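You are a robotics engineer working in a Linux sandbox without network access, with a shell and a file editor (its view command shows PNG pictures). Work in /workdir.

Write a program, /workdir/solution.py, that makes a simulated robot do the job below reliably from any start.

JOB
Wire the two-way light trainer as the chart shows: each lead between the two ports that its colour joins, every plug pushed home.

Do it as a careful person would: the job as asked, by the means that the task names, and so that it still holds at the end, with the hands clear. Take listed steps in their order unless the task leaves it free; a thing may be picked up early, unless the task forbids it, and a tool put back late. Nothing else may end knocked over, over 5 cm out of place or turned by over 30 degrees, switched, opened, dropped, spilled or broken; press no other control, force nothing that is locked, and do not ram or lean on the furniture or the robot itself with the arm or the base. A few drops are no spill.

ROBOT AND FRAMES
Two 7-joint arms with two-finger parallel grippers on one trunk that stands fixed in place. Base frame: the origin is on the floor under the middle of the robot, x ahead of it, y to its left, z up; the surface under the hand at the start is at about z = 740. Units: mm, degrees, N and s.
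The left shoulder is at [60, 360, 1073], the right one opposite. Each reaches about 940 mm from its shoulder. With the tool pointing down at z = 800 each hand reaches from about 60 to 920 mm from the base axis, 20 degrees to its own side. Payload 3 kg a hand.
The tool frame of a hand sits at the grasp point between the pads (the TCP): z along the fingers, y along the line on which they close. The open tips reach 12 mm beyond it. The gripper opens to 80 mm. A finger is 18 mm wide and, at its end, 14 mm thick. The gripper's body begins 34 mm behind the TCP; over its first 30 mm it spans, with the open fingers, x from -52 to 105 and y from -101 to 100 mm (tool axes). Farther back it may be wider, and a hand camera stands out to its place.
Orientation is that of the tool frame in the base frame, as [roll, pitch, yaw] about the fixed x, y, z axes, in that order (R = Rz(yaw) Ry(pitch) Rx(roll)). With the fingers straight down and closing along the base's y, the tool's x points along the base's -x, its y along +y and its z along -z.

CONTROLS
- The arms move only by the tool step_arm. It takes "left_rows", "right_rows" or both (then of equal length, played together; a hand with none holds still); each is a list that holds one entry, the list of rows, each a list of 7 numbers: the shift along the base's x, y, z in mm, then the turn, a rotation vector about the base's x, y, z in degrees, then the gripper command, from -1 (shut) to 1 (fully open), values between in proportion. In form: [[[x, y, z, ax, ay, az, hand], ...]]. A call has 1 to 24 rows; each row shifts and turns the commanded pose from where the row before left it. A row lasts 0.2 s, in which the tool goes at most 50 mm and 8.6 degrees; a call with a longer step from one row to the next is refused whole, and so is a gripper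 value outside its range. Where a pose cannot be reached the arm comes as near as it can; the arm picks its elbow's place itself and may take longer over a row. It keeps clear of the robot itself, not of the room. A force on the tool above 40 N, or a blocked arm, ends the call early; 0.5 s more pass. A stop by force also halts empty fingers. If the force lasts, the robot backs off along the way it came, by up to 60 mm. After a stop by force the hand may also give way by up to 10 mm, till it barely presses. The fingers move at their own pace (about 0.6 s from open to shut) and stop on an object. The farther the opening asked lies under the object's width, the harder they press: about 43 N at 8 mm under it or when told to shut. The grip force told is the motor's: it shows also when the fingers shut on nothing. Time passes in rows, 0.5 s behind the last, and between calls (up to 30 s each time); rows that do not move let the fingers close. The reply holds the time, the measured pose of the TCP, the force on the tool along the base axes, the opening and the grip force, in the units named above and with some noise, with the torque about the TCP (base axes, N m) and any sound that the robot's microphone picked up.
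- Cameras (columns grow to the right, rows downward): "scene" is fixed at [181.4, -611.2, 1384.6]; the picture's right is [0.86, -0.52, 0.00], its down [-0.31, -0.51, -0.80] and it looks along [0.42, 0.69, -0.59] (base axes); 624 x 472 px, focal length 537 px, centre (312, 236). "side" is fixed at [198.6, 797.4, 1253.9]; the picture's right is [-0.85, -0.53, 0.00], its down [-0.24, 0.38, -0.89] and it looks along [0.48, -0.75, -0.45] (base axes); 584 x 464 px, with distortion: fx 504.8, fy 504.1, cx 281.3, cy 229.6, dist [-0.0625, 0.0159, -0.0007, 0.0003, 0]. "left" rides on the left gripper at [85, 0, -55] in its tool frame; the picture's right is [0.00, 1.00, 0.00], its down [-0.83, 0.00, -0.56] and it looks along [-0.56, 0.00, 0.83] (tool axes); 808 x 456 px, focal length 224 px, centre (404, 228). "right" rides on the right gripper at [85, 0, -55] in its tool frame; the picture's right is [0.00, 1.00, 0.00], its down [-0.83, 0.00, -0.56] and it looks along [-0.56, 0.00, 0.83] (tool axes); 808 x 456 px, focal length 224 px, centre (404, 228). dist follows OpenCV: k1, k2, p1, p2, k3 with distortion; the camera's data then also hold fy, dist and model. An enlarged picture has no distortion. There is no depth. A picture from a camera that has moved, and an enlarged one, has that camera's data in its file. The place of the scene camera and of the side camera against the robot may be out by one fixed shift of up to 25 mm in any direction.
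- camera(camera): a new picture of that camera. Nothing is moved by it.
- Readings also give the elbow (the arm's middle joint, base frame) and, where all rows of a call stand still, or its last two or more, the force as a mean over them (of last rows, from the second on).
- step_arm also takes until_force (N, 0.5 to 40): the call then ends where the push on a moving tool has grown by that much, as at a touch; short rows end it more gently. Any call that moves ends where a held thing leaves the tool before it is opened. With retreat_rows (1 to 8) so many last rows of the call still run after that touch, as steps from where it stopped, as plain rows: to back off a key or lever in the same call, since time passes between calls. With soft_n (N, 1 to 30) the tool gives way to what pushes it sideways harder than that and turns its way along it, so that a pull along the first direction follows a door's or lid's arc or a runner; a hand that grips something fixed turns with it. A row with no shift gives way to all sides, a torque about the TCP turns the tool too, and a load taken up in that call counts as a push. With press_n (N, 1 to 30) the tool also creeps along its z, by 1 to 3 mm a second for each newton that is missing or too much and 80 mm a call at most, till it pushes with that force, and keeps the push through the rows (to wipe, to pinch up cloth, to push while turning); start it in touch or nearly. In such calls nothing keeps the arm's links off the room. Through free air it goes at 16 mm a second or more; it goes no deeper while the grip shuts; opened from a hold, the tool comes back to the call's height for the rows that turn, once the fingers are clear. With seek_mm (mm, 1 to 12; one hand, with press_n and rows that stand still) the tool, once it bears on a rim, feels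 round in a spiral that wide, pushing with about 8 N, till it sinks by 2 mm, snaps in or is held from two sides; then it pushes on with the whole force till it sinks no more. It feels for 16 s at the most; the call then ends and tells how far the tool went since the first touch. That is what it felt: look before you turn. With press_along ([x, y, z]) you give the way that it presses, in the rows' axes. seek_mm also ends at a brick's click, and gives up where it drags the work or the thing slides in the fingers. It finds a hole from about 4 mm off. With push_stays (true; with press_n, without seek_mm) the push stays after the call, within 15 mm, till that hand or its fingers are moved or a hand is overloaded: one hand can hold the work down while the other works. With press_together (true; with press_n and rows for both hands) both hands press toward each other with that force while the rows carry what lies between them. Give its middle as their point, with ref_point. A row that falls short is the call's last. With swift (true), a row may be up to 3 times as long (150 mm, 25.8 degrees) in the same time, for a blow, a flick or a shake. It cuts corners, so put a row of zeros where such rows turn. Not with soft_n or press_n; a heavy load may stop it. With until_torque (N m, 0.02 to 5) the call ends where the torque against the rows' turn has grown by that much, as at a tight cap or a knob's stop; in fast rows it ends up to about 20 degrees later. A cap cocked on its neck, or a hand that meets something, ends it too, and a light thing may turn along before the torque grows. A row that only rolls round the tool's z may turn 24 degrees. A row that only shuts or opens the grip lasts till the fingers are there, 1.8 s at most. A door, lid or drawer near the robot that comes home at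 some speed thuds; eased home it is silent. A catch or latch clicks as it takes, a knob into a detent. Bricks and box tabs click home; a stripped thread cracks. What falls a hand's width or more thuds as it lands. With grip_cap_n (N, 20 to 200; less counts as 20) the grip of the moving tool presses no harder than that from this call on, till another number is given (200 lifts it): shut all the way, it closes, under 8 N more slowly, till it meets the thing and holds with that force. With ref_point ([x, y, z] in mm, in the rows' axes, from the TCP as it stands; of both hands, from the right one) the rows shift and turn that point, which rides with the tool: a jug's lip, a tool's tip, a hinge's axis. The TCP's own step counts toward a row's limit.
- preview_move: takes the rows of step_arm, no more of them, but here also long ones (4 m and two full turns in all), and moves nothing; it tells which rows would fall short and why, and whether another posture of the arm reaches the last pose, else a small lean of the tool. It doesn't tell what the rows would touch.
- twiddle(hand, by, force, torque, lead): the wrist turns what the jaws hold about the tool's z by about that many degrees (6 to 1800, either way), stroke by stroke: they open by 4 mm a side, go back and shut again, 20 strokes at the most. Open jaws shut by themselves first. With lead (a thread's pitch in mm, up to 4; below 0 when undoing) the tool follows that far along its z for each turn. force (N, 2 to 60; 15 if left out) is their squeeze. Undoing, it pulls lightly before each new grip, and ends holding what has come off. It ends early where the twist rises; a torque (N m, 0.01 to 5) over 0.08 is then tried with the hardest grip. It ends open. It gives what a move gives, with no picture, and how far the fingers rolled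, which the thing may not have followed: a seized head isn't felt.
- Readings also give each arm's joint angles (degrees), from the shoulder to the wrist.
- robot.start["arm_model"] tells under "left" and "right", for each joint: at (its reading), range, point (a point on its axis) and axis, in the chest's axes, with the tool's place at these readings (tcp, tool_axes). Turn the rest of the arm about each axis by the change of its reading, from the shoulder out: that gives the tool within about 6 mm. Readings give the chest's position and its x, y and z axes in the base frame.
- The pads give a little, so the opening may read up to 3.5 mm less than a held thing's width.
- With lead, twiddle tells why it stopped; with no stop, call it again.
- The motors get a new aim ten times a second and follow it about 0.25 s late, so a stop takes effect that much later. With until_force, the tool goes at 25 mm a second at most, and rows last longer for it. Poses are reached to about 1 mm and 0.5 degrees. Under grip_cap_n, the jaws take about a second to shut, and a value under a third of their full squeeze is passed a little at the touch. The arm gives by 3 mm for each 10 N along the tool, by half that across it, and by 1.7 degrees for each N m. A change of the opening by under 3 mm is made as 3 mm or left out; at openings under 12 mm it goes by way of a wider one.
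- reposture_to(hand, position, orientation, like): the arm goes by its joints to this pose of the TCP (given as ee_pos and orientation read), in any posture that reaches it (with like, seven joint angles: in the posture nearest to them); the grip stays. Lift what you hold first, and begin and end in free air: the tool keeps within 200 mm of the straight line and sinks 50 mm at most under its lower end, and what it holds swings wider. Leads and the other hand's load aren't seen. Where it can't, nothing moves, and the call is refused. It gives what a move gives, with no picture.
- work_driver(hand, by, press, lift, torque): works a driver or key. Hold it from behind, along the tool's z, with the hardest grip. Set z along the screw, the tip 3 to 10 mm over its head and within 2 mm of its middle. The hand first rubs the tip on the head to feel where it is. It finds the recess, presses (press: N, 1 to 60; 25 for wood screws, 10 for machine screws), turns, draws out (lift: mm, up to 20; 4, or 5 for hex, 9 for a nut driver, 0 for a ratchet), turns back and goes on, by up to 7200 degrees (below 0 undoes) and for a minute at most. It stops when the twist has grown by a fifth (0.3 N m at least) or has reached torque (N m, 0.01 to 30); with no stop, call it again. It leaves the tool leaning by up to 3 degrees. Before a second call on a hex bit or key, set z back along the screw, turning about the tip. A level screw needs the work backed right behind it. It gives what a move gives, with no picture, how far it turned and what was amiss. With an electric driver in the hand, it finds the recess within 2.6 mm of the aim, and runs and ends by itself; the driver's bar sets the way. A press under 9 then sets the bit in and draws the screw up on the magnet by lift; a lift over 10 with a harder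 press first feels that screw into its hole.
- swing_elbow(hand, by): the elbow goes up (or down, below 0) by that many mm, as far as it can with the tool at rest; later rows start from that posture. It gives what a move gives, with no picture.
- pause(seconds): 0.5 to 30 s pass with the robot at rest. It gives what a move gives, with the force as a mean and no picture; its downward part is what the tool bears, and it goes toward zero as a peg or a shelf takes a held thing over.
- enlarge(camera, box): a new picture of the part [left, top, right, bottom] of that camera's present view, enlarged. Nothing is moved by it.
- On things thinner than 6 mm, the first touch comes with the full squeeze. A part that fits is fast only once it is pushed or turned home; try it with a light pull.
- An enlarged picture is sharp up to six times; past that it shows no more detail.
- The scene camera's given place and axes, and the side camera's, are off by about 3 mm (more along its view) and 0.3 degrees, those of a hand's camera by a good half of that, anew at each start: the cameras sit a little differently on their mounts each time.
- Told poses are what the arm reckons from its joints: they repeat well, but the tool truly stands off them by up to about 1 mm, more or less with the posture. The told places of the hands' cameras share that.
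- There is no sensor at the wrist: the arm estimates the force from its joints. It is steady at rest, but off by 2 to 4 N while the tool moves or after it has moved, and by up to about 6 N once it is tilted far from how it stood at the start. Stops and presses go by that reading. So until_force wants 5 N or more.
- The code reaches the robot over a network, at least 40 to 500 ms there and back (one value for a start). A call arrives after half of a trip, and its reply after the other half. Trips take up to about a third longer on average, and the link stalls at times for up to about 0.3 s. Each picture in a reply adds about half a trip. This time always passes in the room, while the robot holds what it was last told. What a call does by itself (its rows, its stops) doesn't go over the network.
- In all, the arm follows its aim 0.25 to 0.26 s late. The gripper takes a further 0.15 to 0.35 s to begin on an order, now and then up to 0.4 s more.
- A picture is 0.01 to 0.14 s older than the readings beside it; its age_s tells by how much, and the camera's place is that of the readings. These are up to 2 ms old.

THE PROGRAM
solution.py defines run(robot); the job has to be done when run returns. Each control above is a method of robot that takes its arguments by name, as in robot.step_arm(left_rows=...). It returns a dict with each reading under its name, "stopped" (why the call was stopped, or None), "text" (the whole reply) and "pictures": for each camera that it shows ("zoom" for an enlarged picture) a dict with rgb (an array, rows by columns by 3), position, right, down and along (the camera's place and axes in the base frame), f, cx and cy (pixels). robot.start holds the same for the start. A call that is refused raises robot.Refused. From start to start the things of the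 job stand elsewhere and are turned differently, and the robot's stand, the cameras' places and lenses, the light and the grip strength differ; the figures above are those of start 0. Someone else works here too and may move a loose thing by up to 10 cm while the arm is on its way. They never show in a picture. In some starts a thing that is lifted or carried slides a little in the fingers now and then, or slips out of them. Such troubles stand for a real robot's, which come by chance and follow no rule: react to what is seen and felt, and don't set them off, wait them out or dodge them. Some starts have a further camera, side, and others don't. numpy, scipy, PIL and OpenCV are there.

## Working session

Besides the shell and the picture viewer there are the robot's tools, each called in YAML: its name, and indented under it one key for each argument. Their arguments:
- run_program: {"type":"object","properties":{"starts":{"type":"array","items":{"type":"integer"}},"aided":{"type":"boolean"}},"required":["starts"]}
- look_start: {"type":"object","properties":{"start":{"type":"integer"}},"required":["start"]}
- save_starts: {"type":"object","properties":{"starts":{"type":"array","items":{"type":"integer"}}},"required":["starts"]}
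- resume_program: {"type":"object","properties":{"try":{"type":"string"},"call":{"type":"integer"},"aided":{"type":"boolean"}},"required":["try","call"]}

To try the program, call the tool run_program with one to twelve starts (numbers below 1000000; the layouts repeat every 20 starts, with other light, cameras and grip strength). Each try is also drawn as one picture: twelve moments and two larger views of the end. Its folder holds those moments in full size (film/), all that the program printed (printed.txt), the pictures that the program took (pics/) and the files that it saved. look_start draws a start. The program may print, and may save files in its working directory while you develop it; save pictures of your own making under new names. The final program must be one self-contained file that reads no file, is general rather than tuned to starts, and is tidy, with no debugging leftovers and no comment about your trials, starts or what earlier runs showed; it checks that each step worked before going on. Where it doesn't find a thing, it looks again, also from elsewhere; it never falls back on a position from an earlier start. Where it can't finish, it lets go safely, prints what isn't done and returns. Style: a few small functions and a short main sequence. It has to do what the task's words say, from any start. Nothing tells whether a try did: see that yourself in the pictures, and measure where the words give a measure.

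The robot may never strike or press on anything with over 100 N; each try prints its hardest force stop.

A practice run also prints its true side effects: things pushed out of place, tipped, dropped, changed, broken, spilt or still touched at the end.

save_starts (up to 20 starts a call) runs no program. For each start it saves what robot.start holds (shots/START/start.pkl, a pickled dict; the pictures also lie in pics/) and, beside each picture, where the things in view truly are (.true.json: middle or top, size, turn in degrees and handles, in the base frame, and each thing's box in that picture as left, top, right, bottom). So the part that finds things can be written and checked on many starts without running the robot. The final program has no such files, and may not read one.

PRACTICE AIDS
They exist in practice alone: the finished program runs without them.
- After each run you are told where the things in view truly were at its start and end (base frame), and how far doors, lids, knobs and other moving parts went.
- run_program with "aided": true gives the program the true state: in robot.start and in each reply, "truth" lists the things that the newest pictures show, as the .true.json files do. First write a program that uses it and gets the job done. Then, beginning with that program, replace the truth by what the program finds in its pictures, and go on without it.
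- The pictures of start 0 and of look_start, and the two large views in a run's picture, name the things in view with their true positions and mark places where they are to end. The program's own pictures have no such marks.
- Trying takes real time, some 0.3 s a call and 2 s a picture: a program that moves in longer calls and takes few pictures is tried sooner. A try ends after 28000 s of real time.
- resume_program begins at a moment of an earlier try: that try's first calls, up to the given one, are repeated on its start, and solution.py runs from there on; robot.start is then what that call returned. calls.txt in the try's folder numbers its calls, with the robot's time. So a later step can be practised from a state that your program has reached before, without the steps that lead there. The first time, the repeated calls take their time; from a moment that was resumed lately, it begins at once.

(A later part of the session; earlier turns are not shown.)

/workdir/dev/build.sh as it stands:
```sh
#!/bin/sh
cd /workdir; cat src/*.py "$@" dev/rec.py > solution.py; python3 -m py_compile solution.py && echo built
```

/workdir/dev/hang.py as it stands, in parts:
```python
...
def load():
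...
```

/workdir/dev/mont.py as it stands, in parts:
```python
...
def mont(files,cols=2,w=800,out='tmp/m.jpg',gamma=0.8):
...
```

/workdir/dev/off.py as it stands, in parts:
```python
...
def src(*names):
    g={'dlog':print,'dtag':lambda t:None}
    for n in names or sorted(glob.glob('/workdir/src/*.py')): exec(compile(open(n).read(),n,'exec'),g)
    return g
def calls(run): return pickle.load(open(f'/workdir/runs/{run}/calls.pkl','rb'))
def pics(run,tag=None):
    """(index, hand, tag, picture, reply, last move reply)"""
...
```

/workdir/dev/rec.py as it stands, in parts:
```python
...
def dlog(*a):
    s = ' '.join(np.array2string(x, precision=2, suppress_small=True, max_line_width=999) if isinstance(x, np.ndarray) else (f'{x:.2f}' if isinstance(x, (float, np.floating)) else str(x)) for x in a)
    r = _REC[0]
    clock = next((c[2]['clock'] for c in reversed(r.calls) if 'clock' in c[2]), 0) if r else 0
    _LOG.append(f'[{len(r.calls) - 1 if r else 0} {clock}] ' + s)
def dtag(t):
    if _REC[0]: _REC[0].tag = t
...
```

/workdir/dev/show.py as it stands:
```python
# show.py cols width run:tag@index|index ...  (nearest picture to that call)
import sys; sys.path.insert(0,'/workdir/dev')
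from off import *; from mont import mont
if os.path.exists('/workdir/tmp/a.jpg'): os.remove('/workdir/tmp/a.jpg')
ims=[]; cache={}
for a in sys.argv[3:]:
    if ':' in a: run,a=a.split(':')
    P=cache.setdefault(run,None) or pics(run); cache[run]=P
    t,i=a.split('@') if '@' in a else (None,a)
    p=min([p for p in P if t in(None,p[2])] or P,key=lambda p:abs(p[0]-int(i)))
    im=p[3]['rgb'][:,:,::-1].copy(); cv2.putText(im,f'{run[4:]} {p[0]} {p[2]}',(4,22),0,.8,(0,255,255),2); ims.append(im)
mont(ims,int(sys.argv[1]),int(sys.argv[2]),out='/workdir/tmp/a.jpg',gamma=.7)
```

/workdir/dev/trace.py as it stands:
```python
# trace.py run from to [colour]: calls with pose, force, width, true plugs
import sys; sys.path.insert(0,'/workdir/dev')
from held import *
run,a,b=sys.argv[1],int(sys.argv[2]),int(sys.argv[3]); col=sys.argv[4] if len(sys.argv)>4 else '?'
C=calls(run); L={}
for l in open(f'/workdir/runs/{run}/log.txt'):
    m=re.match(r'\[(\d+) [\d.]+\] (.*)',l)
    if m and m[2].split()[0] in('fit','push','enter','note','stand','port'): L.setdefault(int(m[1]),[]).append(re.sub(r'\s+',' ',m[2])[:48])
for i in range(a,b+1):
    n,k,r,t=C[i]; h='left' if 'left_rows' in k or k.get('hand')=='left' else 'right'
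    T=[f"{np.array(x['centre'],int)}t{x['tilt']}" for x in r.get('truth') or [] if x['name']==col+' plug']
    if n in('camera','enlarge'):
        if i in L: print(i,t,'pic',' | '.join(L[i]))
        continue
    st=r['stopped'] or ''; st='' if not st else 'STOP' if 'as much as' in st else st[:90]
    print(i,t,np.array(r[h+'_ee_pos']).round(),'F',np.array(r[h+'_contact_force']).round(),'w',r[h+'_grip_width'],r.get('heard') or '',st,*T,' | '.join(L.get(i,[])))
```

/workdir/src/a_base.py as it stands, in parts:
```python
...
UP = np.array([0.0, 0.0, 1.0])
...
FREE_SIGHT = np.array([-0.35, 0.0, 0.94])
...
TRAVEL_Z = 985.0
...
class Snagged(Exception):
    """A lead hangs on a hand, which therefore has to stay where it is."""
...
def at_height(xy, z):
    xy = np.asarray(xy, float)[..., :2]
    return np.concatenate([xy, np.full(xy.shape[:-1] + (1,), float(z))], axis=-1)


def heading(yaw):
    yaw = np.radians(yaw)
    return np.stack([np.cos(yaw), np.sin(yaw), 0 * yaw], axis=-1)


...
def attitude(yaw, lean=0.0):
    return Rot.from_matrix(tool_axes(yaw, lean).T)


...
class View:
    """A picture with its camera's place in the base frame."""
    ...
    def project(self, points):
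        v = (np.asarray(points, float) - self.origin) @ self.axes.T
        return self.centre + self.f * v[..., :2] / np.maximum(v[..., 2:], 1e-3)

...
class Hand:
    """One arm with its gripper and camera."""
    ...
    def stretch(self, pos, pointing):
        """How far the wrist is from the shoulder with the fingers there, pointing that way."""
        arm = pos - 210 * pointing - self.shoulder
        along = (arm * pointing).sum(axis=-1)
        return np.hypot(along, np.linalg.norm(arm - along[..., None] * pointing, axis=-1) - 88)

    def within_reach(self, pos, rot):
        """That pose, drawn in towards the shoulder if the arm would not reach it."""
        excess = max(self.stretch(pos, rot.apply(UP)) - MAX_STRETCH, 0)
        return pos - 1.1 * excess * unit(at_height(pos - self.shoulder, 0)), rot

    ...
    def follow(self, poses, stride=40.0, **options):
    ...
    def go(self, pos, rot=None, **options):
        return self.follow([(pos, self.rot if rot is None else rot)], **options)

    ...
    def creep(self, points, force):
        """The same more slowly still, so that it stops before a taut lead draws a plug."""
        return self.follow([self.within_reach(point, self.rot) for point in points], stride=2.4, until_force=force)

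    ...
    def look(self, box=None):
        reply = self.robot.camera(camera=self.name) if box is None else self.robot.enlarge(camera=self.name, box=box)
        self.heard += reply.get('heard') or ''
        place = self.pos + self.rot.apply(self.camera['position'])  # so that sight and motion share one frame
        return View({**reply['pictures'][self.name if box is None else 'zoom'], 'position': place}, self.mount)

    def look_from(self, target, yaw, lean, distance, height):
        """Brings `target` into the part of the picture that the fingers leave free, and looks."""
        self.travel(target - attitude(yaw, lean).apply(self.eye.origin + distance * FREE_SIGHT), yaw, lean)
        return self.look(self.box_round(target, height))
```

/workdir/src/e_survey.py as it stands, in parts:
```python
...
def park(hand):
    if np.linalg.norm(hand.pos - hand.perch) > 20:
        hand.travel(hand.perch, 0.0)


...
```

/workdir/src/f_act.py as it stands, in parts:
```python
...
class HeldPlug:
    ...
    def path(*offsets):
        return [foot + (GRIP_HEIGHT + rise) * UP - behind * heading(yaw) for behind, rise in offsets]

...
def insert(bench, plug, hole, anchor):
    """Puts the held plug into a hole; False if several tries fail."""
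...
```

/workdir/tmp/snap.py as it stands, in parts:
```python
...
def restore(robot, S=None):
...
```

View /workdir/runs/041_start58/film.png

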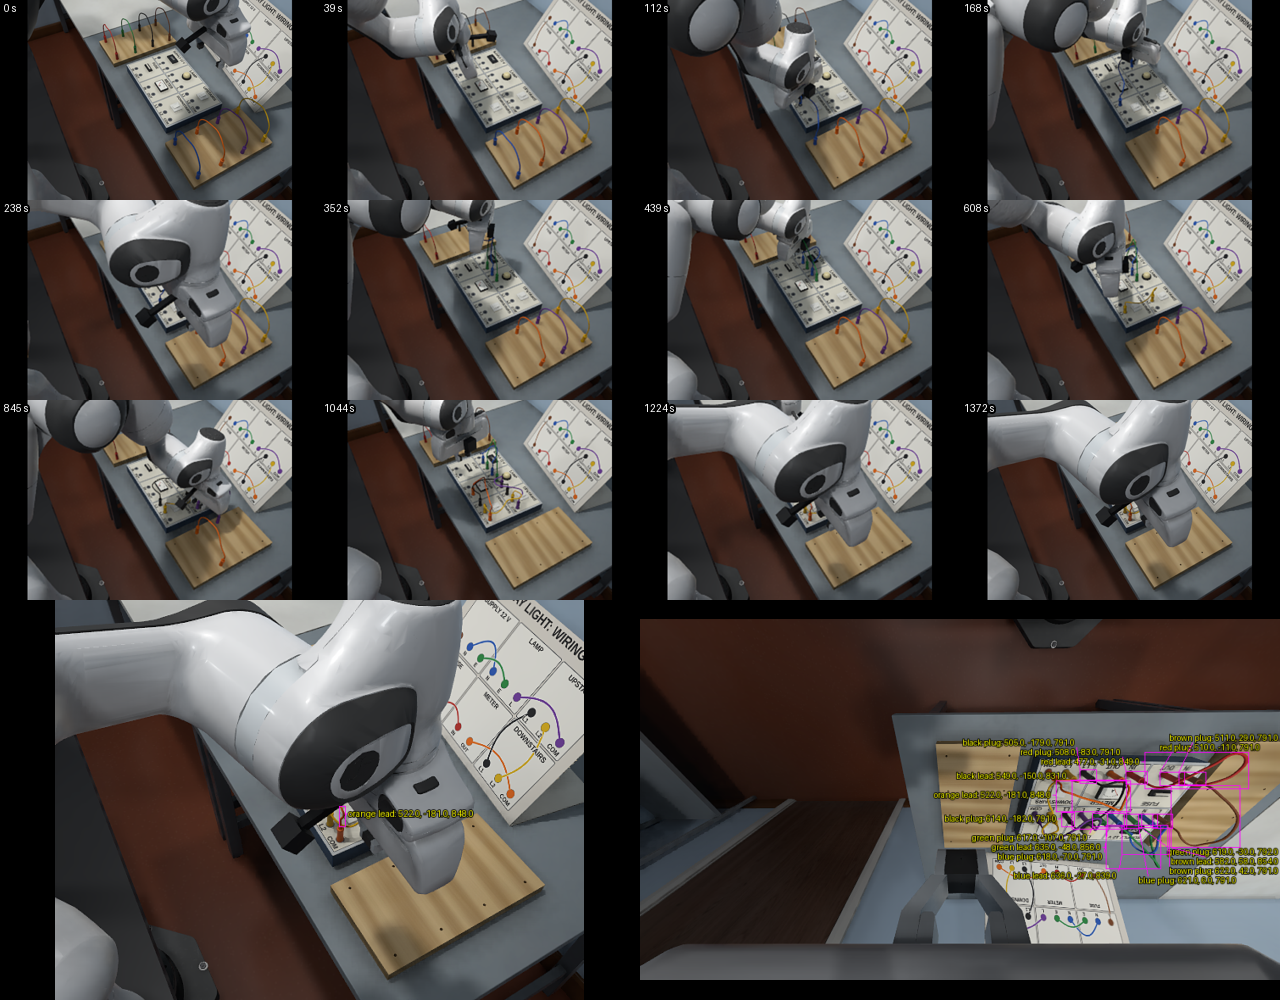

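```bash
cd /workdir && python3 dev/trace.py 041_start30 472 502 | cut -c1-150; python3 dev/show.py 2 800 041_start30:462 482 486 490 494 498 502 454
```

```text
472 enter [636.   2. 830.] F [ 2. -1. -0.] w 11.4   
473 enter [637.   3. 830.] F [ 2. -1. -0.] w 11.4   
474 enter [636.   2. 822.] F [ 2. -3.  4.] w 11.4   enter 4.75 [ 0.05 -0.49] [ 2. -2.6 3.8]
475 push [636.   2. 809.] F [-2. -2. 20.] w 11.4 snap  
476 seat pic push 17.94 -0.40 False [-1.8 -2.4 19.7] True
477 seat [636.   2. 809.] F [-1. -0. -1.] w 24.4   
478 release [634.   1. 802.] F [-2. -0.  3.] w 24.4   
479 release [634.   0. 840.] F [ 0. -1. -2.] w 24.4   
480 release [623.  33. 840.] F [ 1. -6. -2.] w 24.2  STOP 
481 release [622.  29. 851.] F [ 0. -5. -2.] w 24.2  STOP note caught [-11.2 28.4 11.3] [ 0. -4.7 -2.3]
483 caught [622.  31. 842.] F [-1. -3.  1.] w 24.2   
484 caught [634.   0. 847.] F [ 0. -2. -0.] w 24.4   
485 caught [633.  -3. 885.] F [-2. -5. -3.] w 24.1  STOP note caught [-0.6 -3.2 45.6] [-1.7 -5.1 -2.6]
487 caught [634.   0. 841.] F [-1. -2.  2.] w 24.4   
488 caught [655.   7. 839.] F [-5. -3.  1.] w 24.8  STOP 
489 caught [655.   6. 865.] F [-1. -3. -3.] w 23.8  STOP note caught [21.1 6. 25.3] [-1.2 -2.7 -2.8]
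491 caught [656.   9. 844.] F [1. 3. 4.] w 23.8   
492 caught [619.  -5. 840.] F [ 5. -2. -1.] w 25.0  STOP 
493 caught [618.  -7. 889.] F [-0. -6. -4.] w 23.9  STOP note caught [-16.1 -7.6 49.1] [-0.1 -5.5 -3.9]
495 caught [618.  -5. 842.] F [-0.  0.  2.] w 24.0   
496 caught [648. -43. 845.] F [ 1. -1. -0.] w 24.1   
497 caught [647. -44. 893.] F [ 0. -3. -3.] w 23.8  STOP note caught [ 13.3 -44.9 53.9] [ 0.1 -3.1 -2.8]
499 caught [647. -44. 844.] F [-4. -3.  6.] w 25.0   
500 caught [631.  12. 839.] F [-3. -2. -1.] w 24.1   
501 caught [614.  67. 836.] F [-0. -0. -1.] w 24.1   
502 caught [610.  78. 842.] F [ 3. -2. -1.] w 24.1   
```

View /workdir/tmp/a.jpg

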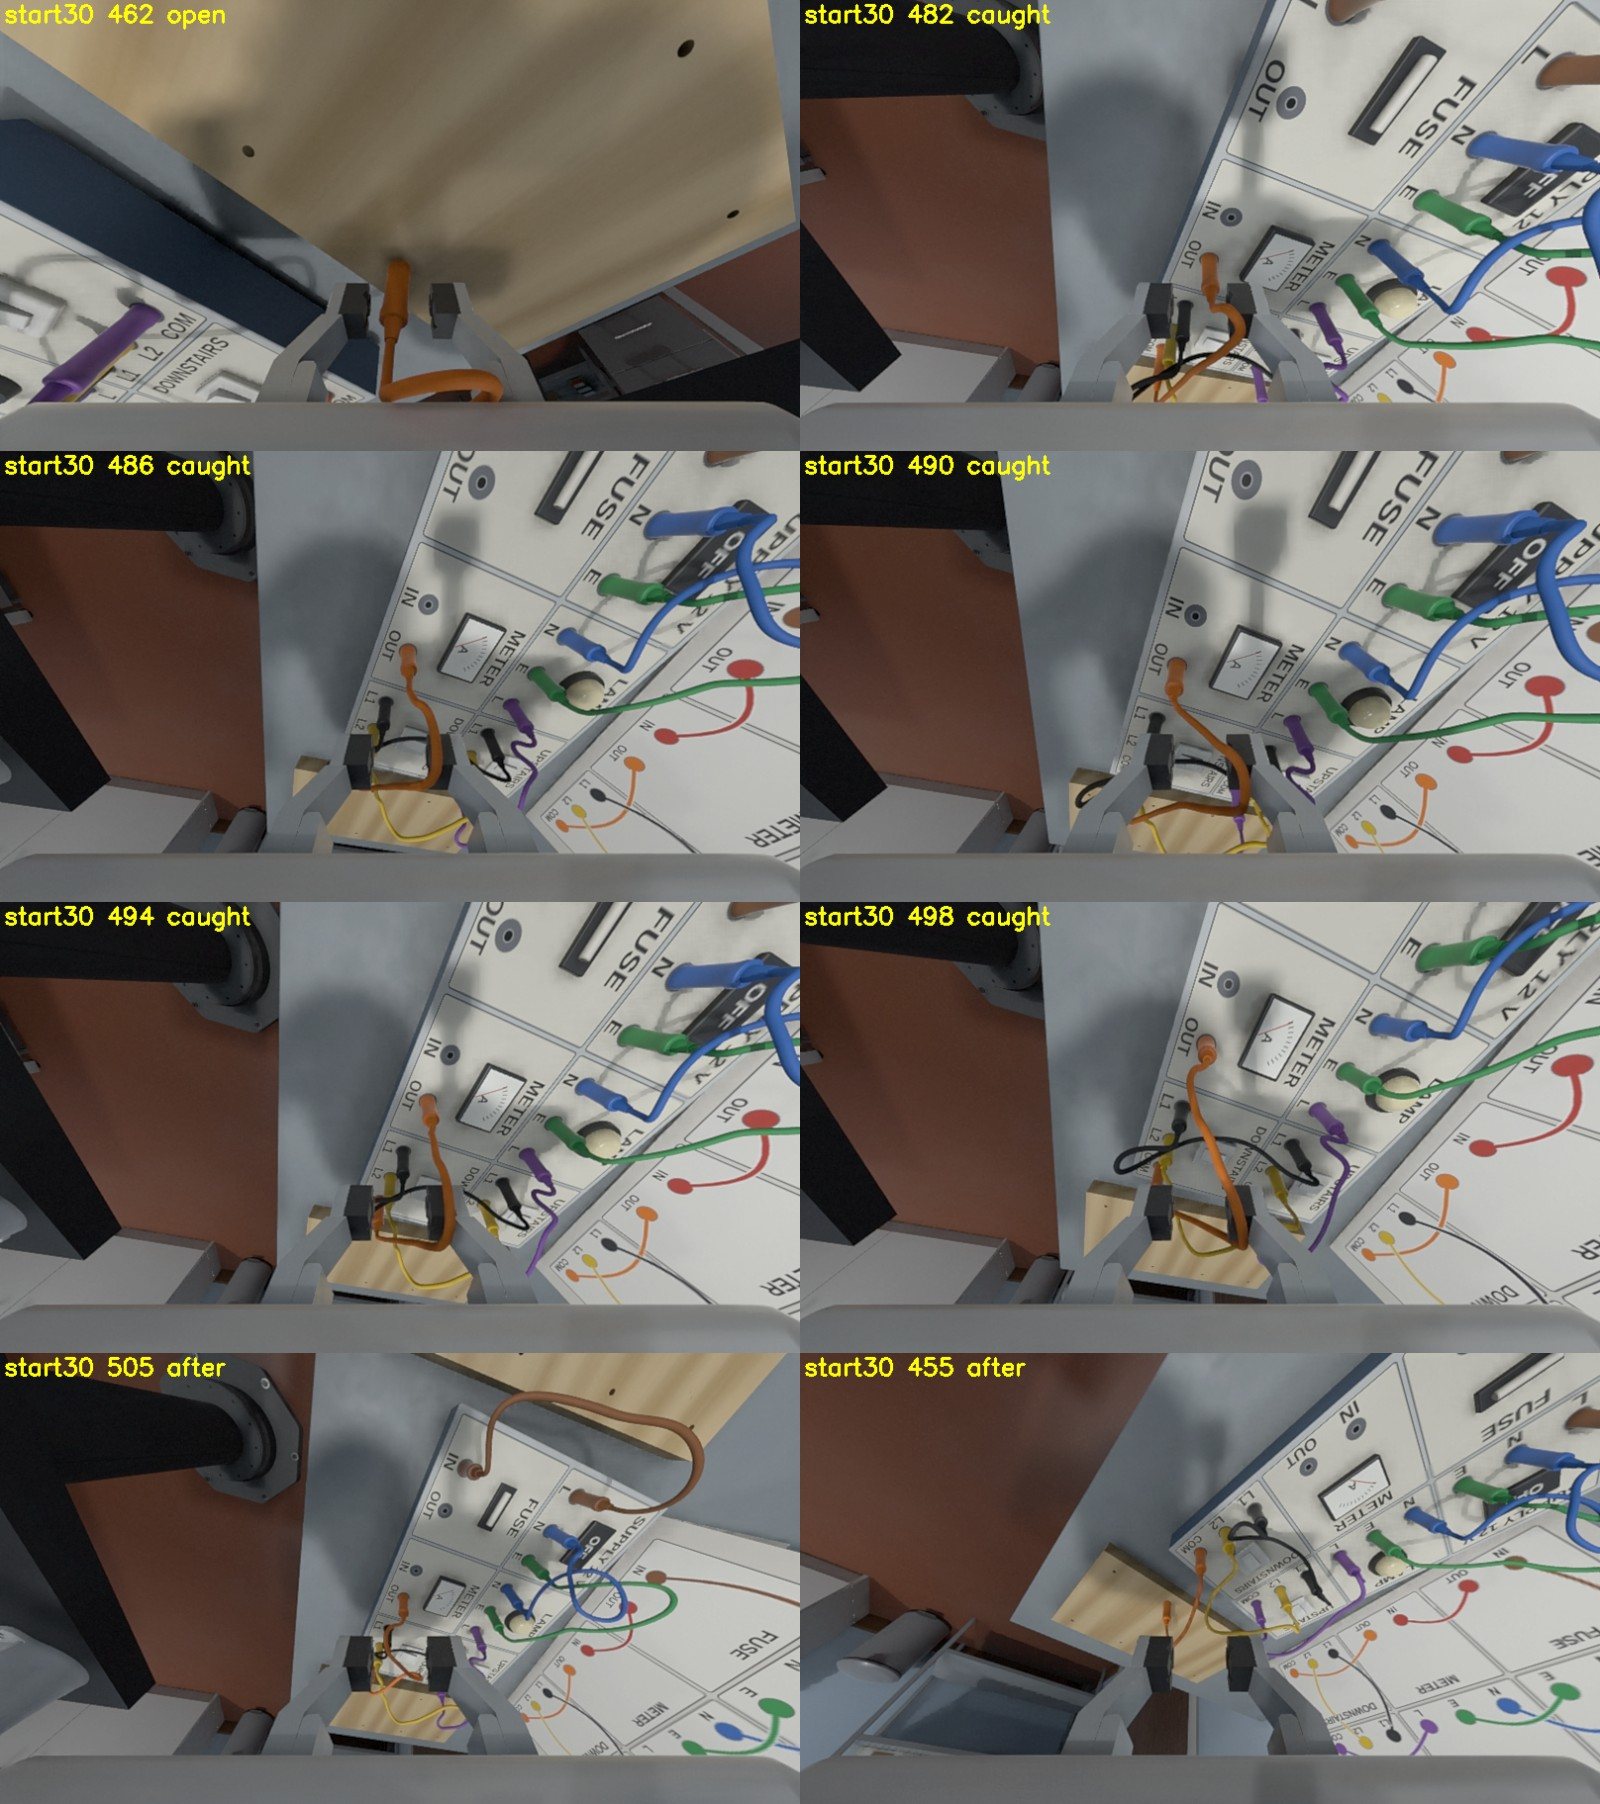

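```bash
cd /workdir && python3 dev/trace.py 041_start58 150 228 green | grep -v "^[0-9]* caught \[.*w 2[0-9.]*   \[" | cut -c1-170; python3 dev/show.py 2 800 041_start58:133 162 166 178 201 214 222 228; grep -E "gap|looked" runs/041_start58/log.txt | tail -32 | cut -c1-100
```

```text
150 higher [620.   6. 835.] F [1. 1. 0.] w 11.4   [619 -30 791]t0 [ 617 -106  791]t0 
151 enter [621.   6. 831.] F [ 1.  1. -1.] w 11.4   [619 -30 791]t0 [ 617 -106  791]t0 
152 enter [621.   6. 831.] F [ 2.  0. -1.] w 11.4   [619 -30 791]t0 [ 617 -106  791]t0 
153 enter [621.   6. 822.] F [-1. -1.  2.] w 11.4   [619 -30 791]t0 [ 617 -106  791]t0 enter 5.49 [-0.17 0.02] [-0.8 -0.9 1.9]
154 push [620.   6. 809.] F [-3. -2. 22.] w 11.4 snap  [619 -30 791]t0 [ 617 -106  791]t0 
155 seat pic push 18.29 0.00 False [-3.3 -2.5 22.1] True
156 seat [620.   6. 809.] F [ 0. -0.  1.] w 24.3   [619 -30 791]t0 [ 617 -106  791]t0 
157 release [618.   5. 802.] F [1. 0. 1.] w 24.3   [619 -30 791]t0 [ 617 -106  791]t0 
158 release [618.   5. 832.] F [ 2.  1. -3.] w 24.3  STOP [620 -30 791]t1 [ 617 -106  791]t1 
159 release [619.   5. 824.] F [2. 0. 0.] w 24.3   [620 -30 791]t0 [ 617 -106  791]t0 
160 release [600.  34. 822.] F [ 2. -5. -5.] w 24.3  STOP [619 -30 791]t2 [ 617 -105  791]t2 
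161 release [600.  33. 824.] F [ 4. -4. -6.] w 24.3  STOP [619 -30 791]t2 [ 617 -105  791]t2 note caught [-18.1 28.2 -0.3] [ 3.6 -4.4 -5.5]
165 caught [618.   6. 836.] F [ 1. -2. -5.] w 24.3  STOP [620 -30 791]t1 [ 617 -106  791]t2 note caught [-0.4 1.5 11.3] [ 1. -1.6 -4.7]
168 caught [629.  12. 825.] F [-2. -1.  1.] w 24.9  STOP [620 -30 791]t1 [ 617 -106  791]t0 
169 caught [629.  12. 831.] F [ 1.  1. -4.] w 24.5  STOP [620 -30 791]t1 [ 617 -106  791]t0 note caught [10.3 7.6 7. ] [ 0.7 1. -3.6]
172 caught [610.   1. 825.] F [ 4.  3. -2.] w 25.1  STOP [620 -30 791]t0 [ 617 -106  791]t0 
173 caught [610.   0. 837.] F [ 2. -2. -2.] w 24.5  STOP [620 -30 791]t0 [ 617 -106  791]t1 note caught [-9.1 -4.4 12.9] [ 1.6 -1.6 -2.5]
176 caught [614.   0. 831.] F [ 0. -0. -2.] w 24.3  STOP [620 -30 791]t0 [ 617 -106  791]t0 
177 caught [613.  -0. 837.] F [ 1. -0. -5.] w 24.3  STOP [620 -30 791]t1 [ 617 -106  791]t1 note caught [-5.2 -5. 13.1] [ 0.6 -0.1 -4.7]
180 caught [600.  31. 824.] F [ 2. -2. -2.] w 24.3  STOP [619 -30 791]t2 [ 617 -106  791]t2 
181 caught [600.  31. 826.] F [ 1. -1. -3.] w 24.3  STOP [619 -30 791]t2 [ 617 -106  791]t2 note caught [-18.9 25.8 1.3] [ 1.4 -1.4 -3. ]
188 caught [617.   7. 838.] F [ 0. -2. -6.] w 24.3  STOP [620 -30 791]t1 [ 617 -106  792]t2 note caught [-1.3 2.5 14.1] [ 0. -2.1 -6. ]
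191 caught [629.  14. 826.] F [-1. -1.  1.] w 25.1  STOP [620 -30 791]t1 [ 617 -106  792]t0 
192 caught [630.  14. 833.] F [ 1. -1. -3.] w 24.5  STOP [620 -30 791]t1 [ 617 -106  792]t1 note caught [11. 9.4 9. ] [ 1. -0.9 -2.6]
195 caught [626.  12. 832.] F [ 1. -1. -0.] w 24.3  STOP [620 -30 791]t1 [ 617 -106  792]t1 
196 caught [625.  11. 835.] F [-0.  2. -3.] w 24.5  STOP [620 -30 791]t1 [ 617 -106  792]t1 note caught [ 6.5 6.2 11.1] [-0.2 1.6 -2.8]
199 caught [631. -10. 824.] F [ 0.  5. -1.] w 24.1  STOP [620 -31 791]t3 [ 617 -106  792]t0 
200 caught [633. -11. 844.] F [ 0. -1. -7.] w 24.3  STOP [620 -31 791]t1 [ 617 -106  792]t2 note caught [ 14.1 -15.9 19.2] [ 0.2 -0.9 -6.9]
204 caught [595.  44. 817.] F [ 2. -5. -2.] w 24.3  STOP [619 -29 791]t3 [ 617 -105  792]t2 
205 caught [595.  40. 824.] F [ 1. -3. -3.] w 24.3  STOP [619 -29 791]t3 [ 617 -106  792]t2 note caught [-23.4 34.9 -0.7] [ 1. -3.2 -3.3]
209 caught [598.  35. 833.] F [ 2. -4. -5.] w 24.3  STOP [619 -29 792]t2 [ 617 -105  792]t2 note caught [-20.2 30.2 8.6] [ 1.9 -3.5 -4.9]
213 caught [620.   2. 850.] F [ 2. -3. -7.] w 24.3  STOP [620 -31 792]t1 [ 617 -105  792]t2 note caught [ 0.9 -2.7 25.8] [ 1.6 -2.7 -6.6]
216 caught [632.  11. 826.] F [-6. -3.  2.] w 25.5  STOP [620 -31 792]t1 [ 617 -106  792]t0 
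217 caught [631.  11. 847.] F [ 0. -1. -6.] w 24.1  STOP [620 -30 792]t1 [ 617 -105  792]t2 note caught [12.8 6.4 22.5] [ 0. -1. -6.4]
220 caught [610.  -1. 825.] F [ 5.  4. -2.] w 25.1  STOP [620 -30 792]t1 [ 617 -106  793]t0 
221 caught [608.  -2. 847.] F [ 1. -2. -3.] w 24.1  STOP [620 -31 792]t1 [ 617 -106  793]t2 note caught [-10.5 -6.7 22.9] [ 0.8 -1.5 -2.9]
224 caught [623. -17. 821.] F [-2.  1.  2.] w 24.1  STOP [620 -31 792]t3 [ 617 -106  793]t0 
[606 1317.0] gap 8.80 0.61 0.76 [0. 0. 0.]
[606 1317.0] gap 0.40 0.58 0.72 [-0.4  0.2  0. ]
[606 1317.0] gap 6.00 0.66 0.50 [-0.8  0.4  0. ]
[606 1317.0] gap -0.20 0.70 0.74 [ 0.2 -0.2  0. ]
[606 1317.0] gap -0.20 0.54 0.75 [ 0.2 -0.2  0. ]
[606 1317.0] gap 0.00 0.71 0.73 [0.2 0.  0. ]
[606 1317.0] gap -0.20 0.71 0.73 [0.2 0.  0. ]
[606 1317.0] looked right 0 [6, 8] []
[608 1320.5] gap 0.00 0.54 0.74 [0.  0.2 0. ]
[608 1320.5] gap -0.40 0.56 0.73 [-0.2 -0.2  0. ]
[608 1320.5] looked right -35 [] []
[621 1357.5] gap -0.40 0.62 0.74 [-0.4 -0.2  0. ]
[621 1357.5] gap -0.40 0.65 0.75 [-0.2 -0.2  0. ]
[621 1357.5] gap -0.40 0.64 0.74 [-0.6 -0.2  0. ]
[621 1357.5] gap -0.40 0.65 0.75 [-0.4  0.   0. ]
[621 1357.5] gap -0.40 0.65 0.73 [-0.6  0.   0. ]
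[621 1357.5] gap -0.20 0.52 0.61 [0.2 0.  0. ]
[621 1357.5] gap 0.00 0.67 0.71 [ 0.  -0.2  0. ]
[621 1357.5] gap -0.40 0.67 0.71 [ 0.2 -0.2  0. ]
[621 1357.5] looked left 0 [] []
[624 1364.8] gap -0.40 0.61 0.73 [-0.4  0.   0. ]
[624 1364.8] gap 8.80 0.60 0.77 [0. 0. 0.]
[624 1364.8] gap 0.60 0.58 0.72 [-0.4  0.2  0. ]
[624 1364.8] gap 5.80 0.65 0.51 [-0.4  0.2  0. ]
[624 1364.8] gap 0.20 0.70 0.73 [ 0.  -0.2  0. ]
[624 1364.8] gap -0.20 0.53 0.74 [ 0.2 -0.2  0. ]
[624 1364.8] gap 0.00 0.71 0.73 [0.2 0.  0. ]
[624 1364.8] gap -0.20 0.71 0.73 [0.2 0.  0. ]
[624 1364.8] looked right 0 [6, 8] []
[626 1368.6] gap 0.20 0.55 0.74 [0. 0. 0.]
[626 1368.6] gap -0.40 0.59 0.72 [-0.2 -0.4  0. ]
[626 1368.6] looked right -35 [] []
```

View /workdir/tmp/a.jpg

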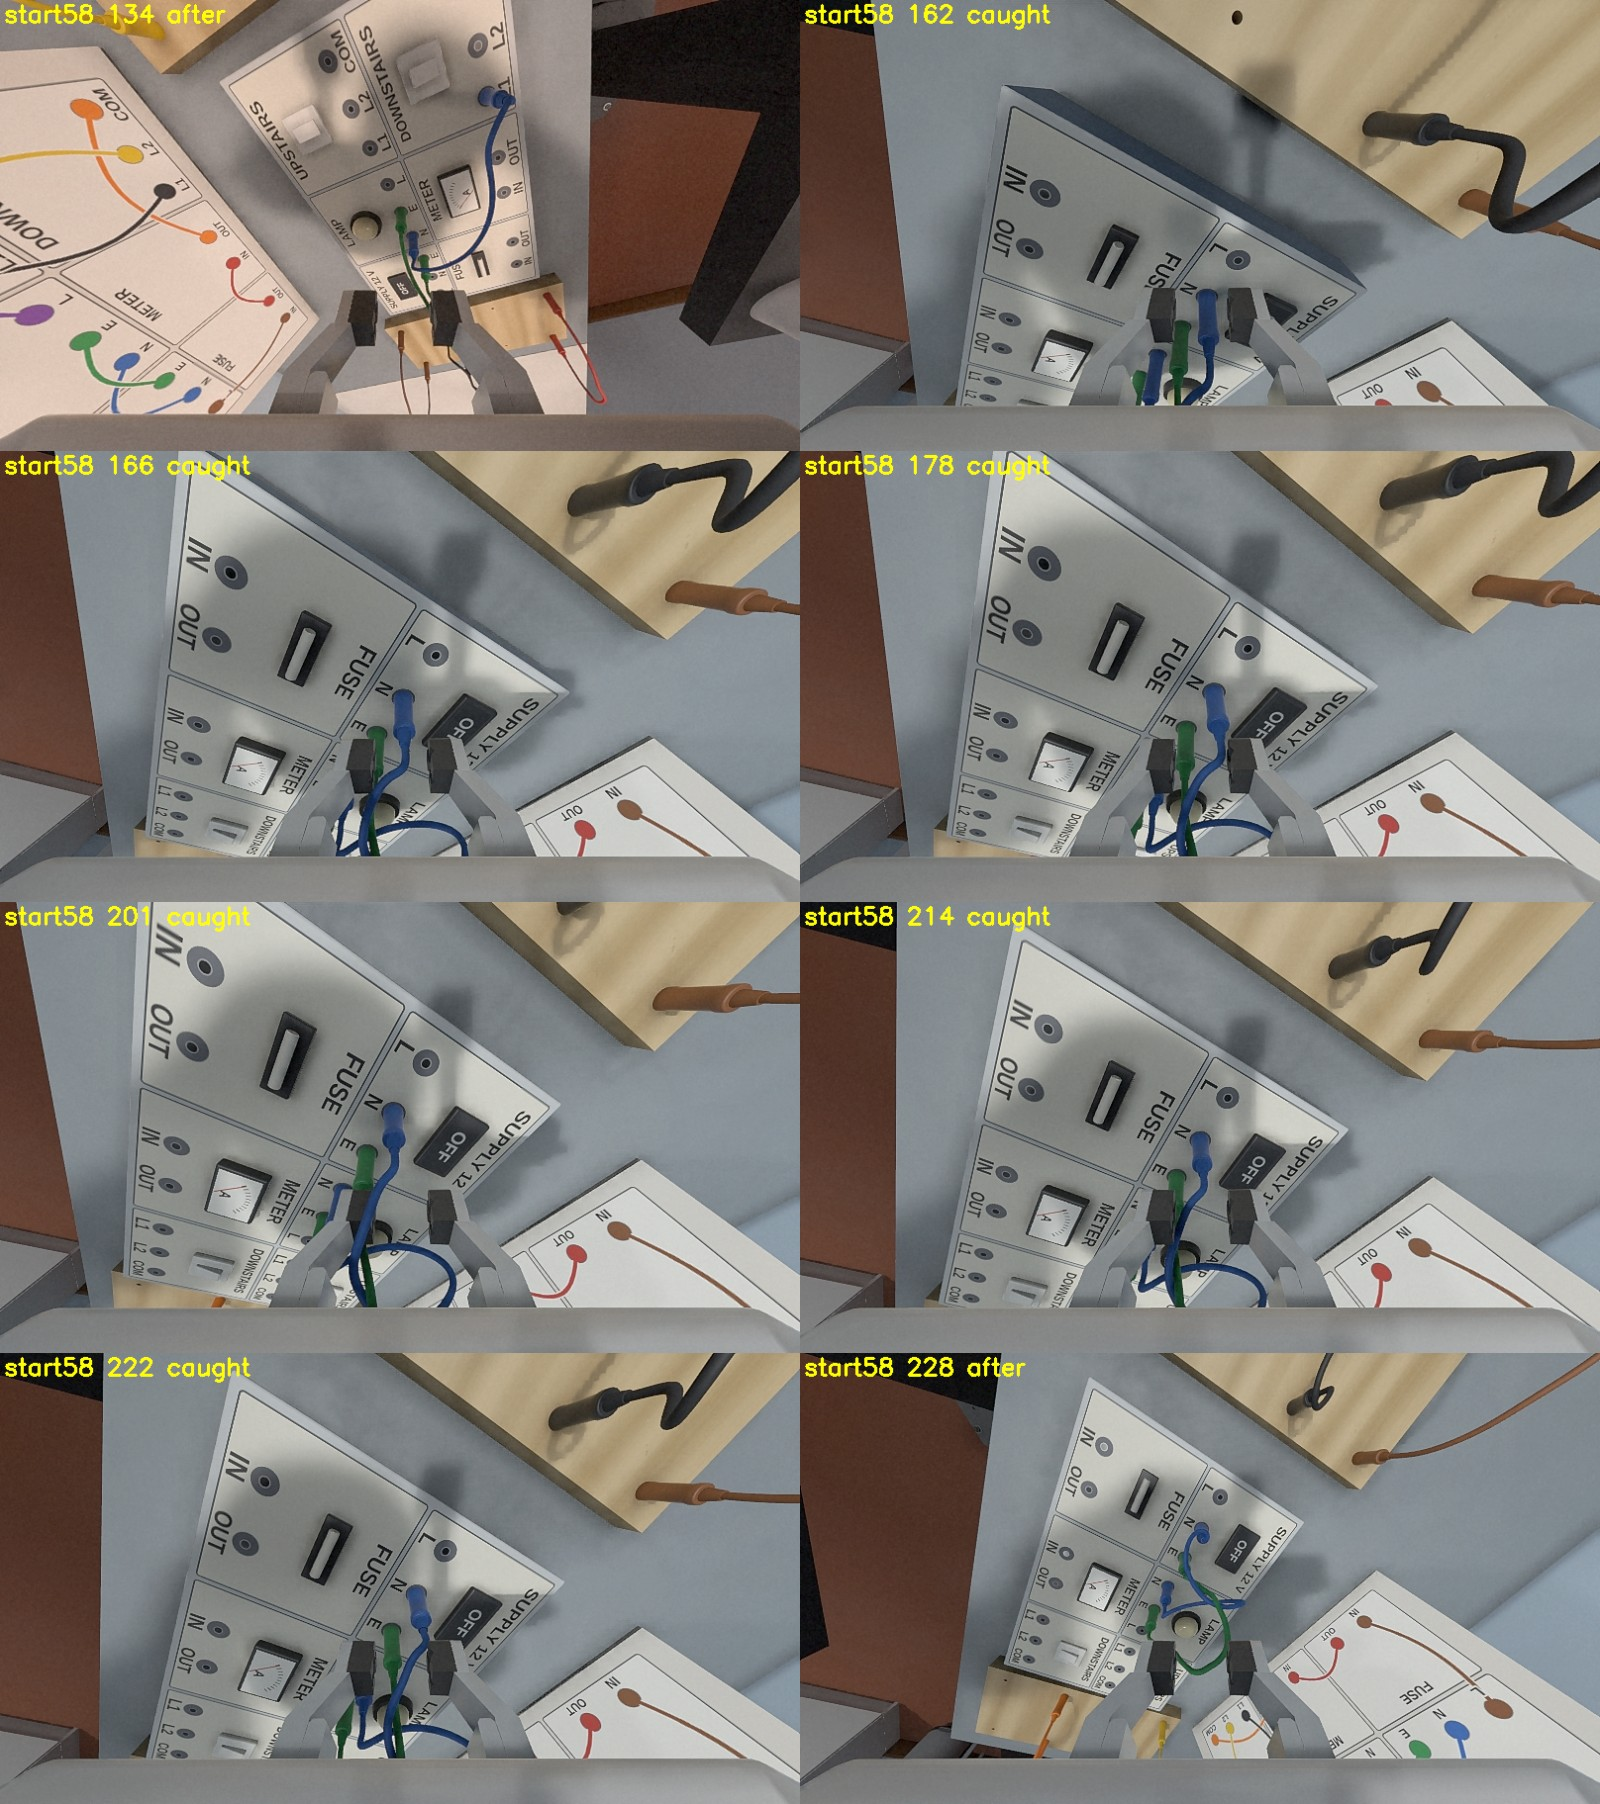

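```bash
cd /workdir && python3 dev/snap.py 041_start58 156 && cat > dev/e22.py <<'E'

def withdraw(bench, hand):
    """Lets go and rises clear of the leads, feeling for any that has caught on a finger or the camera."""
    def rise(z, force):
        return hand.creep([at_height(hand.pos, z)], max(force + min(hand.force[2] + 3, 0), 5))

    dtag('release')
    yaw, lean, clear = hand.yaw, hand.lean, bench.trainer[2] + 62
    hand.go(hand.pos + 4 * UP)
    if hand.pos[2] < clear and not rise(clear, 6.5):
        hand.go(hand.pos - 8 * UP)
    low, back, left = hand.pos, -heading(yaw), heading(yaw + 90)
    ways = ((40 * back, lean), (60 * back, 30), (-45 * back, lean), (80 * back, lean), (0 * back, lean), (50 * left, lean), (-50 * left, lean))
    for force, (shift, tip) in itertools.product((6.5, 9, 14), ways):
        if tip != lean:
            hand.follow([hand.within_reach(low, attitude(yaw, lean)), hand.within_reach(at_height(low, max(low[2], clear)), attitude(yaw, tip))], stride=4, until_force=force + 2)
            dlog('note', 'tipped', hand.pos - low, hand.lean, hand.force); dtag('tipped'); hand.look()
        level = at_height(low, max(low[2], hand.pos[2] if tip != lean else 0))
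        hand.creep([level + shift, level + shift + 6 * UP], force + 2)
        if hand.force[2] > -force and rise(TRAVEL_Z - 45, force):
            return
        dlog('note', 'caught', hand.pos - low, hand.force); dtag('caught'); hand.look()
        hand.go(at_height(hand.pos, min(low[2], hand.pos[2])), attitude(yaw, lean), stride=10)
    raise Snagged('a lead hangs on the %s hand' % hand.name)


def run(robot):
    bench = restore(robot)
    hand = min(bench.hands, key=lambda h: h.pos[2]); hand.opening = 24.0
    withdraw(bench, hand); dtag('after'); hand.look()
    print([l[l.index(']') + 7:] for l in _LOG if 'note' in l])
E
dev/build.sh tmp/snap.py dev/e22.py; grep -B3 -m1 "note caught" runs/041_start48/log.txt | head -0; for s in 30 48 50 52; do python3 - <<E
import sys; sys.path.insert(0,'/workdir/dev')
from off import *
C=calls('041_start$s'); print($s,[i-1 for i,c in enumerate(C) if c[3]=='release' and C[i-1][3]!='release' and any(d[3]=='caught' for d in C[i:i+8])])
E
done
```

```text
[ 562.2  -104.69  780.63   -0.04] [{16, 17}, {2, 4}, {20, 21}, {22, 23}, {1, 3}, {26, 27}, {28, 29}, {30, 31}]
built
30 [477]
48 [153, 485, 518]
50 [291, 454]
52 [400, 434]
```

resume_program:
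  try: "041_start58"
  call: 156
  aided: true

```text
start 58: the program ran to its end; ended at 545 s after 102 calls; force stops 0; side effects: blue lead b is still touched; green lead is still touched; blue lead is still touched; picture: runs/042_start58/film.png
truly, at the start (base frame, mm): red lead middle [474.0, 204.0, 850.0]; red plug middle [474.0, 269.0, 773.0], turned -90.0 degrees; red plug middle [474.0, 139.0, 773.0], turned -90.0 degrees; green lead middle [559.0, 204.0, 850.0]; green plug middle [559.0, 269.0, 773.0], turned -90.0 degrees; green plug middle [559.0, 139.0, 773.0], turned -90.0 degrees; black lead middle [644.0, 204.0, 850.0]; black plug middle [644.0, 269.0, 773.0], turned -90.0 degrees; black plug middle [644.0, 139.0, 773.0], turned -90.0 degrees; brown lead middle [729.0, 204.0, 850.0]; brown plug middle [729.0, 269.0, 773.0], turned -90.0 degrees; brown plug middle [729.0, 139.0, 773.0], turned -90.0 degrees; blue lead middle [474.0, -396.0, 850.0]; blue plug middle [474.0, -331.0, 773.0], turned -90.0 degrees; blue plug middle [474.0, -461.0, 773.0], turned -90.0 degrees; orange lead middle [559.0, -396.0, 850.0]
truly, at the end (base frame, mm): red lead middle [473.0, 204.0, 850.0]; red plug middle [474.0, 269.0, 773.0], turned -92.0 degrees; red plug middle [474.0, 139.0, 773.0], turned -88.0 degrees; green lead middle [630.0, -50.0, 873.0]; green plug middle [620.0, -30.0, 795.0], turned 140.0 degrees; green plug middle [618.0, -106.0, 795.0], turned -74.0 degrees; black lead middle [634.0, 182.0, 837.0]; black plug middle [643.0, 268.0, 773.0], turned -90.0 degrees; black plug middle [645.0, 139.0, 773.0], turned -90.0 degrees; brown lead middle [729.0, 204.0, 850.0]; brown plug middle [729.0, 269.0, 773.0], turned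 -90.0 degrees; brown plug middle [729.0, 139.0, 773.0], turned -90.0 degrees; blue lead middle [640.0, -34.0, 839.0]; blue plug middle [619.0, -71.0, 791.0], turned -106.0 degrees; blue plug middle [621.0, 5.0, 791.0], turned -11.0 degrees; orange lead middle [563.0, -391.0, 849.0]
<run_path>.Snagged: a lead hangs on the right hand
```

```bash
cd /workdir && python3 dev/summ.py -a 042_start58 | cut -c1-900; cat > dev/e23.py <<'E'

def run(robot):
    bench = restore(robot)
    hand = min(bench.hands, key=lambda h: h.pos[2]); hand.opening = 24.0
    other, = [h for h in bench.hands if h is not hand]
    target = hand.pos + 40 * heading(hand.yaw) + 45 * UP
    for yaw in (-45, -20, -75):
        dtag('side%d' % yaw)
        other.look_from(target, yaw, -50, 400, 200)
        print(other.pos.round(), other.reply['stopped'])
    for c in robot.start['pictures']:
        pass
    try: dtag('sidecam'); robot.camera(camera='side')
    except Exception as e: print(e)
E
dev/build.sh tmp/snap.py dev/e23.py; python3 - <<'E'
import sys; sys.path.insert(0,'/workdir/dev')
from off import *
g=src(); globals().update(g)
class R: start=pickle.load(open('shots/0/start.pkl','rb'))
h=Hand(R,'left'); t=np.array([620,6,809.])+40*heading(-60)+45*UP
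for yaw in(-45,-20,-75):
    for lean in (-50,):
        p=t-attitude(yaw,lean).apply(h.eye.origin+400*FREE_SIGHT); print(yaw,p,p+attitude(yaw,lean).apply(h.eye.origin),h.stretch(p,attitude(yaw,lean).apply(UP)))
C=calls('041_start58'); print(C[156][2]['right_elbow'],C[156][2]['left_ee_pos'],C[0][2]['pictures'].keys())
E
```

```text
== 042_start58 1 moves, wiggled 0 t=544.5
  survey caught@7[-15,23,-2] <10 tipped [-1.   2.1 19.1] 28.90 [ 1.2 -0.4 -2.1]> caught@13[-26,43,22] caught@18[15,-21,7] caught@22[14,-18,9] caught@26[13,-15,8] caught@30[21,-3,2] caught@34[-6,-12,9] caught@38[-22,26,-2] <41 tipped [-0.7  2.9 19.3] 28.70 [ 1.1  1.5 -1.8]> caught@45[-27,44,24] caught@50[15,-22,9] caught@55[-24,31,-3] caught@59[-1,2,9] caught@63[10,8,2] caught@67[-12,-5,9] caught@71[-24,23,0] <74 tipped [ 0.3  2.1 20.2] 29.00 [ 2.3  0.9 -1.1]> caught@78[-30,44,26] caught@83[14,-25,8] caught@88[-26,30,-1] caught@92[-2,1,11] caught@96[11,7,3] caught@100[-11,-6,9] EXC
built
-45 [ 441.01  170.77 1018.2 ] [372.7  238.66 988.44] 215.0371653079877
-20 [ 375.38   67.99 1018.2 ] [284.77 100.65 988.44] 223.12495033806965
-75 [ 567.38  243.55 1018.2 ] [542.16 336.5  988.44] 386.2053275109901
[297.1, -229.9, 1256.8] [428.9, 429.4, 1060.2] dict_keys(['scene', 'right', 'left', 'side'])
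```

```bash
cd /workdir && cat > dev/e23.py <<'E'

def run(robot):
    bench = restore(robot)
    hand = min(bench.hands, key=lambda h: h.pos[2]); hand.opening = 24.0
    other, = [h for h in bench.hands if h is not hand]
    target = hand.pos + 40 * heading(hand.yaw) + 40 * UP
    for yaw, lean, d in ((-125, -50, 300), (-100, -52, 330)):
        dtag('side%d' % yaw)
        other.look_from(target, yaw, lean, d, 170)
        print(other.pos.round(), other.reply['stopped'])
    park(other); other.go(other.pos + [-150, 150, 0])
    for c in ('side', 'scene'):
        u, v = View(robot.camera(camera=c)['pictures'][c]).project(target)
        dtag(c); robot.enlarge(camera=c, box=[int(u - 60), int(v - 48), int(u + 60), int(v + 48)])
E
dev/build.sh tmp/snap.py dev/e23.py
```

```text
built
```

resume_program:
  try: "041_start58"
  call: 158
  aided: true

```text
start 58: the program ran to its end; ended at 384 s after 12 calls; force stops 0; side effects: green lead is still touched; picture: runs/043_start58/film.png
truly, at the start (base frame, mm): red lead middle [474.0, 204.0, 850.0]; red plug middle [474.0, 269.0, 773.0], turned -90.0 degrees; red plug middle [474.0, 139.0, 773.0], turned -90.0 degrees; green lead middle [559.0, 204.0, 850.0]; green plug middle [559.0, 269.0, 773.0], turned -90.0 degrees; green plug middle [559.0, 139.0, 773.0], turned -90.0 degrees; black lead middle [644.0, 204.0, 850.0]; black plug middle [644.0, 269.0, 773.0], turned -90.0 degrees; black plug middle [644.0, 139.0, 773.0], turned -90.0 degrees; brown lead middle [729.0, 204.0, 850.0]; brown plug middle [729.0, 269.0, 773.0], turned -90.0 degrees; brown plug middle [729.0, 139.0, 773.0], turned -90.0 degrees; blue lead middle [474.0, -396.0, 850.0]; blue plug middle [474.0,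 -331.0, 773.0], turned -90.0 degrees; blue plug middle [474.0, -461.0, 773.0], turned -90.0 degrees; orange lead middle [559.0, -396.0, 850.0]
truly, at the end (base frame, mm): red lead middle [473.0, 204.0, 850.0]; red plug middle [474.0, 269.0, 773.0], turned -92.0 degrees; red plug middle [474.0, 139.0, 773.0], turned -88.0 degrees; green lead middle [630.0, -53.0, 870.0]; green plug middle [620.0, -30.0, 791.0], turned 139.0 degrees; green plug middle [617.0, -106.0, 791.0], turned -69.0 degrees; black lead middle [634.0, 182.0, 837.0]; black plug middle [643.0, 268.0, 773.0], turned -90.0 degrees; black plug middle [645.0, 139.0, 773.0], turned -90.0 degrees; brown lead middle [729.0, 204.0, 850.0]; brown plug middle [729.0, 269.0, 773.0], turned -90.0 degrees; brown plug middle [729.0, 139.0, 773.0], turned -90.0 degrees; blue lead middle [639.0, -34.0, 840.0]; blue plug middle [618.0, -70.0, 791.0], turned -105.0 degrees; blue plug middle [621.0, 6.0, 791.0], turned -17.0 degrees; orange lead middle [563.0, -391.0, 849.0]
[ 744.  122. 1004.] None
[ 678.  186. 1007.] None
```

```bash
cd /workdir && python3 - <<'E'
import sys; sys.path.insert(0,'/workdir/dev')
from off import *; from mont import mont
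P=[p for p in pics('043_start58') if p[2][:2] in('si','sc') and p[3]['f']>560]; ims=[]
for p in P:
    im=p[3]['rgb'][:,:,::-1].copy(); cv2.putText(im,f'{p[0]} {p[2]}',(4,22),0,.8,(0,255,255),2); ims.append(im)
print([(p[0],p[2],p[3]['f']) for p in pics('043_start58')])
mont(ims,2,800,out='/workdir/tmp/a.jpg',gamma=.7)
E
```

```text
[(1, '', 224.2), (2, '', 224.2), (4, 'side-125', 804.9), (6, 'side-100', 887.9), (9, 'side-100', 506.6), (10, 'side', 2426.5), (11, 'side', 624.0), (12, 'scene', 3068.0)]
```

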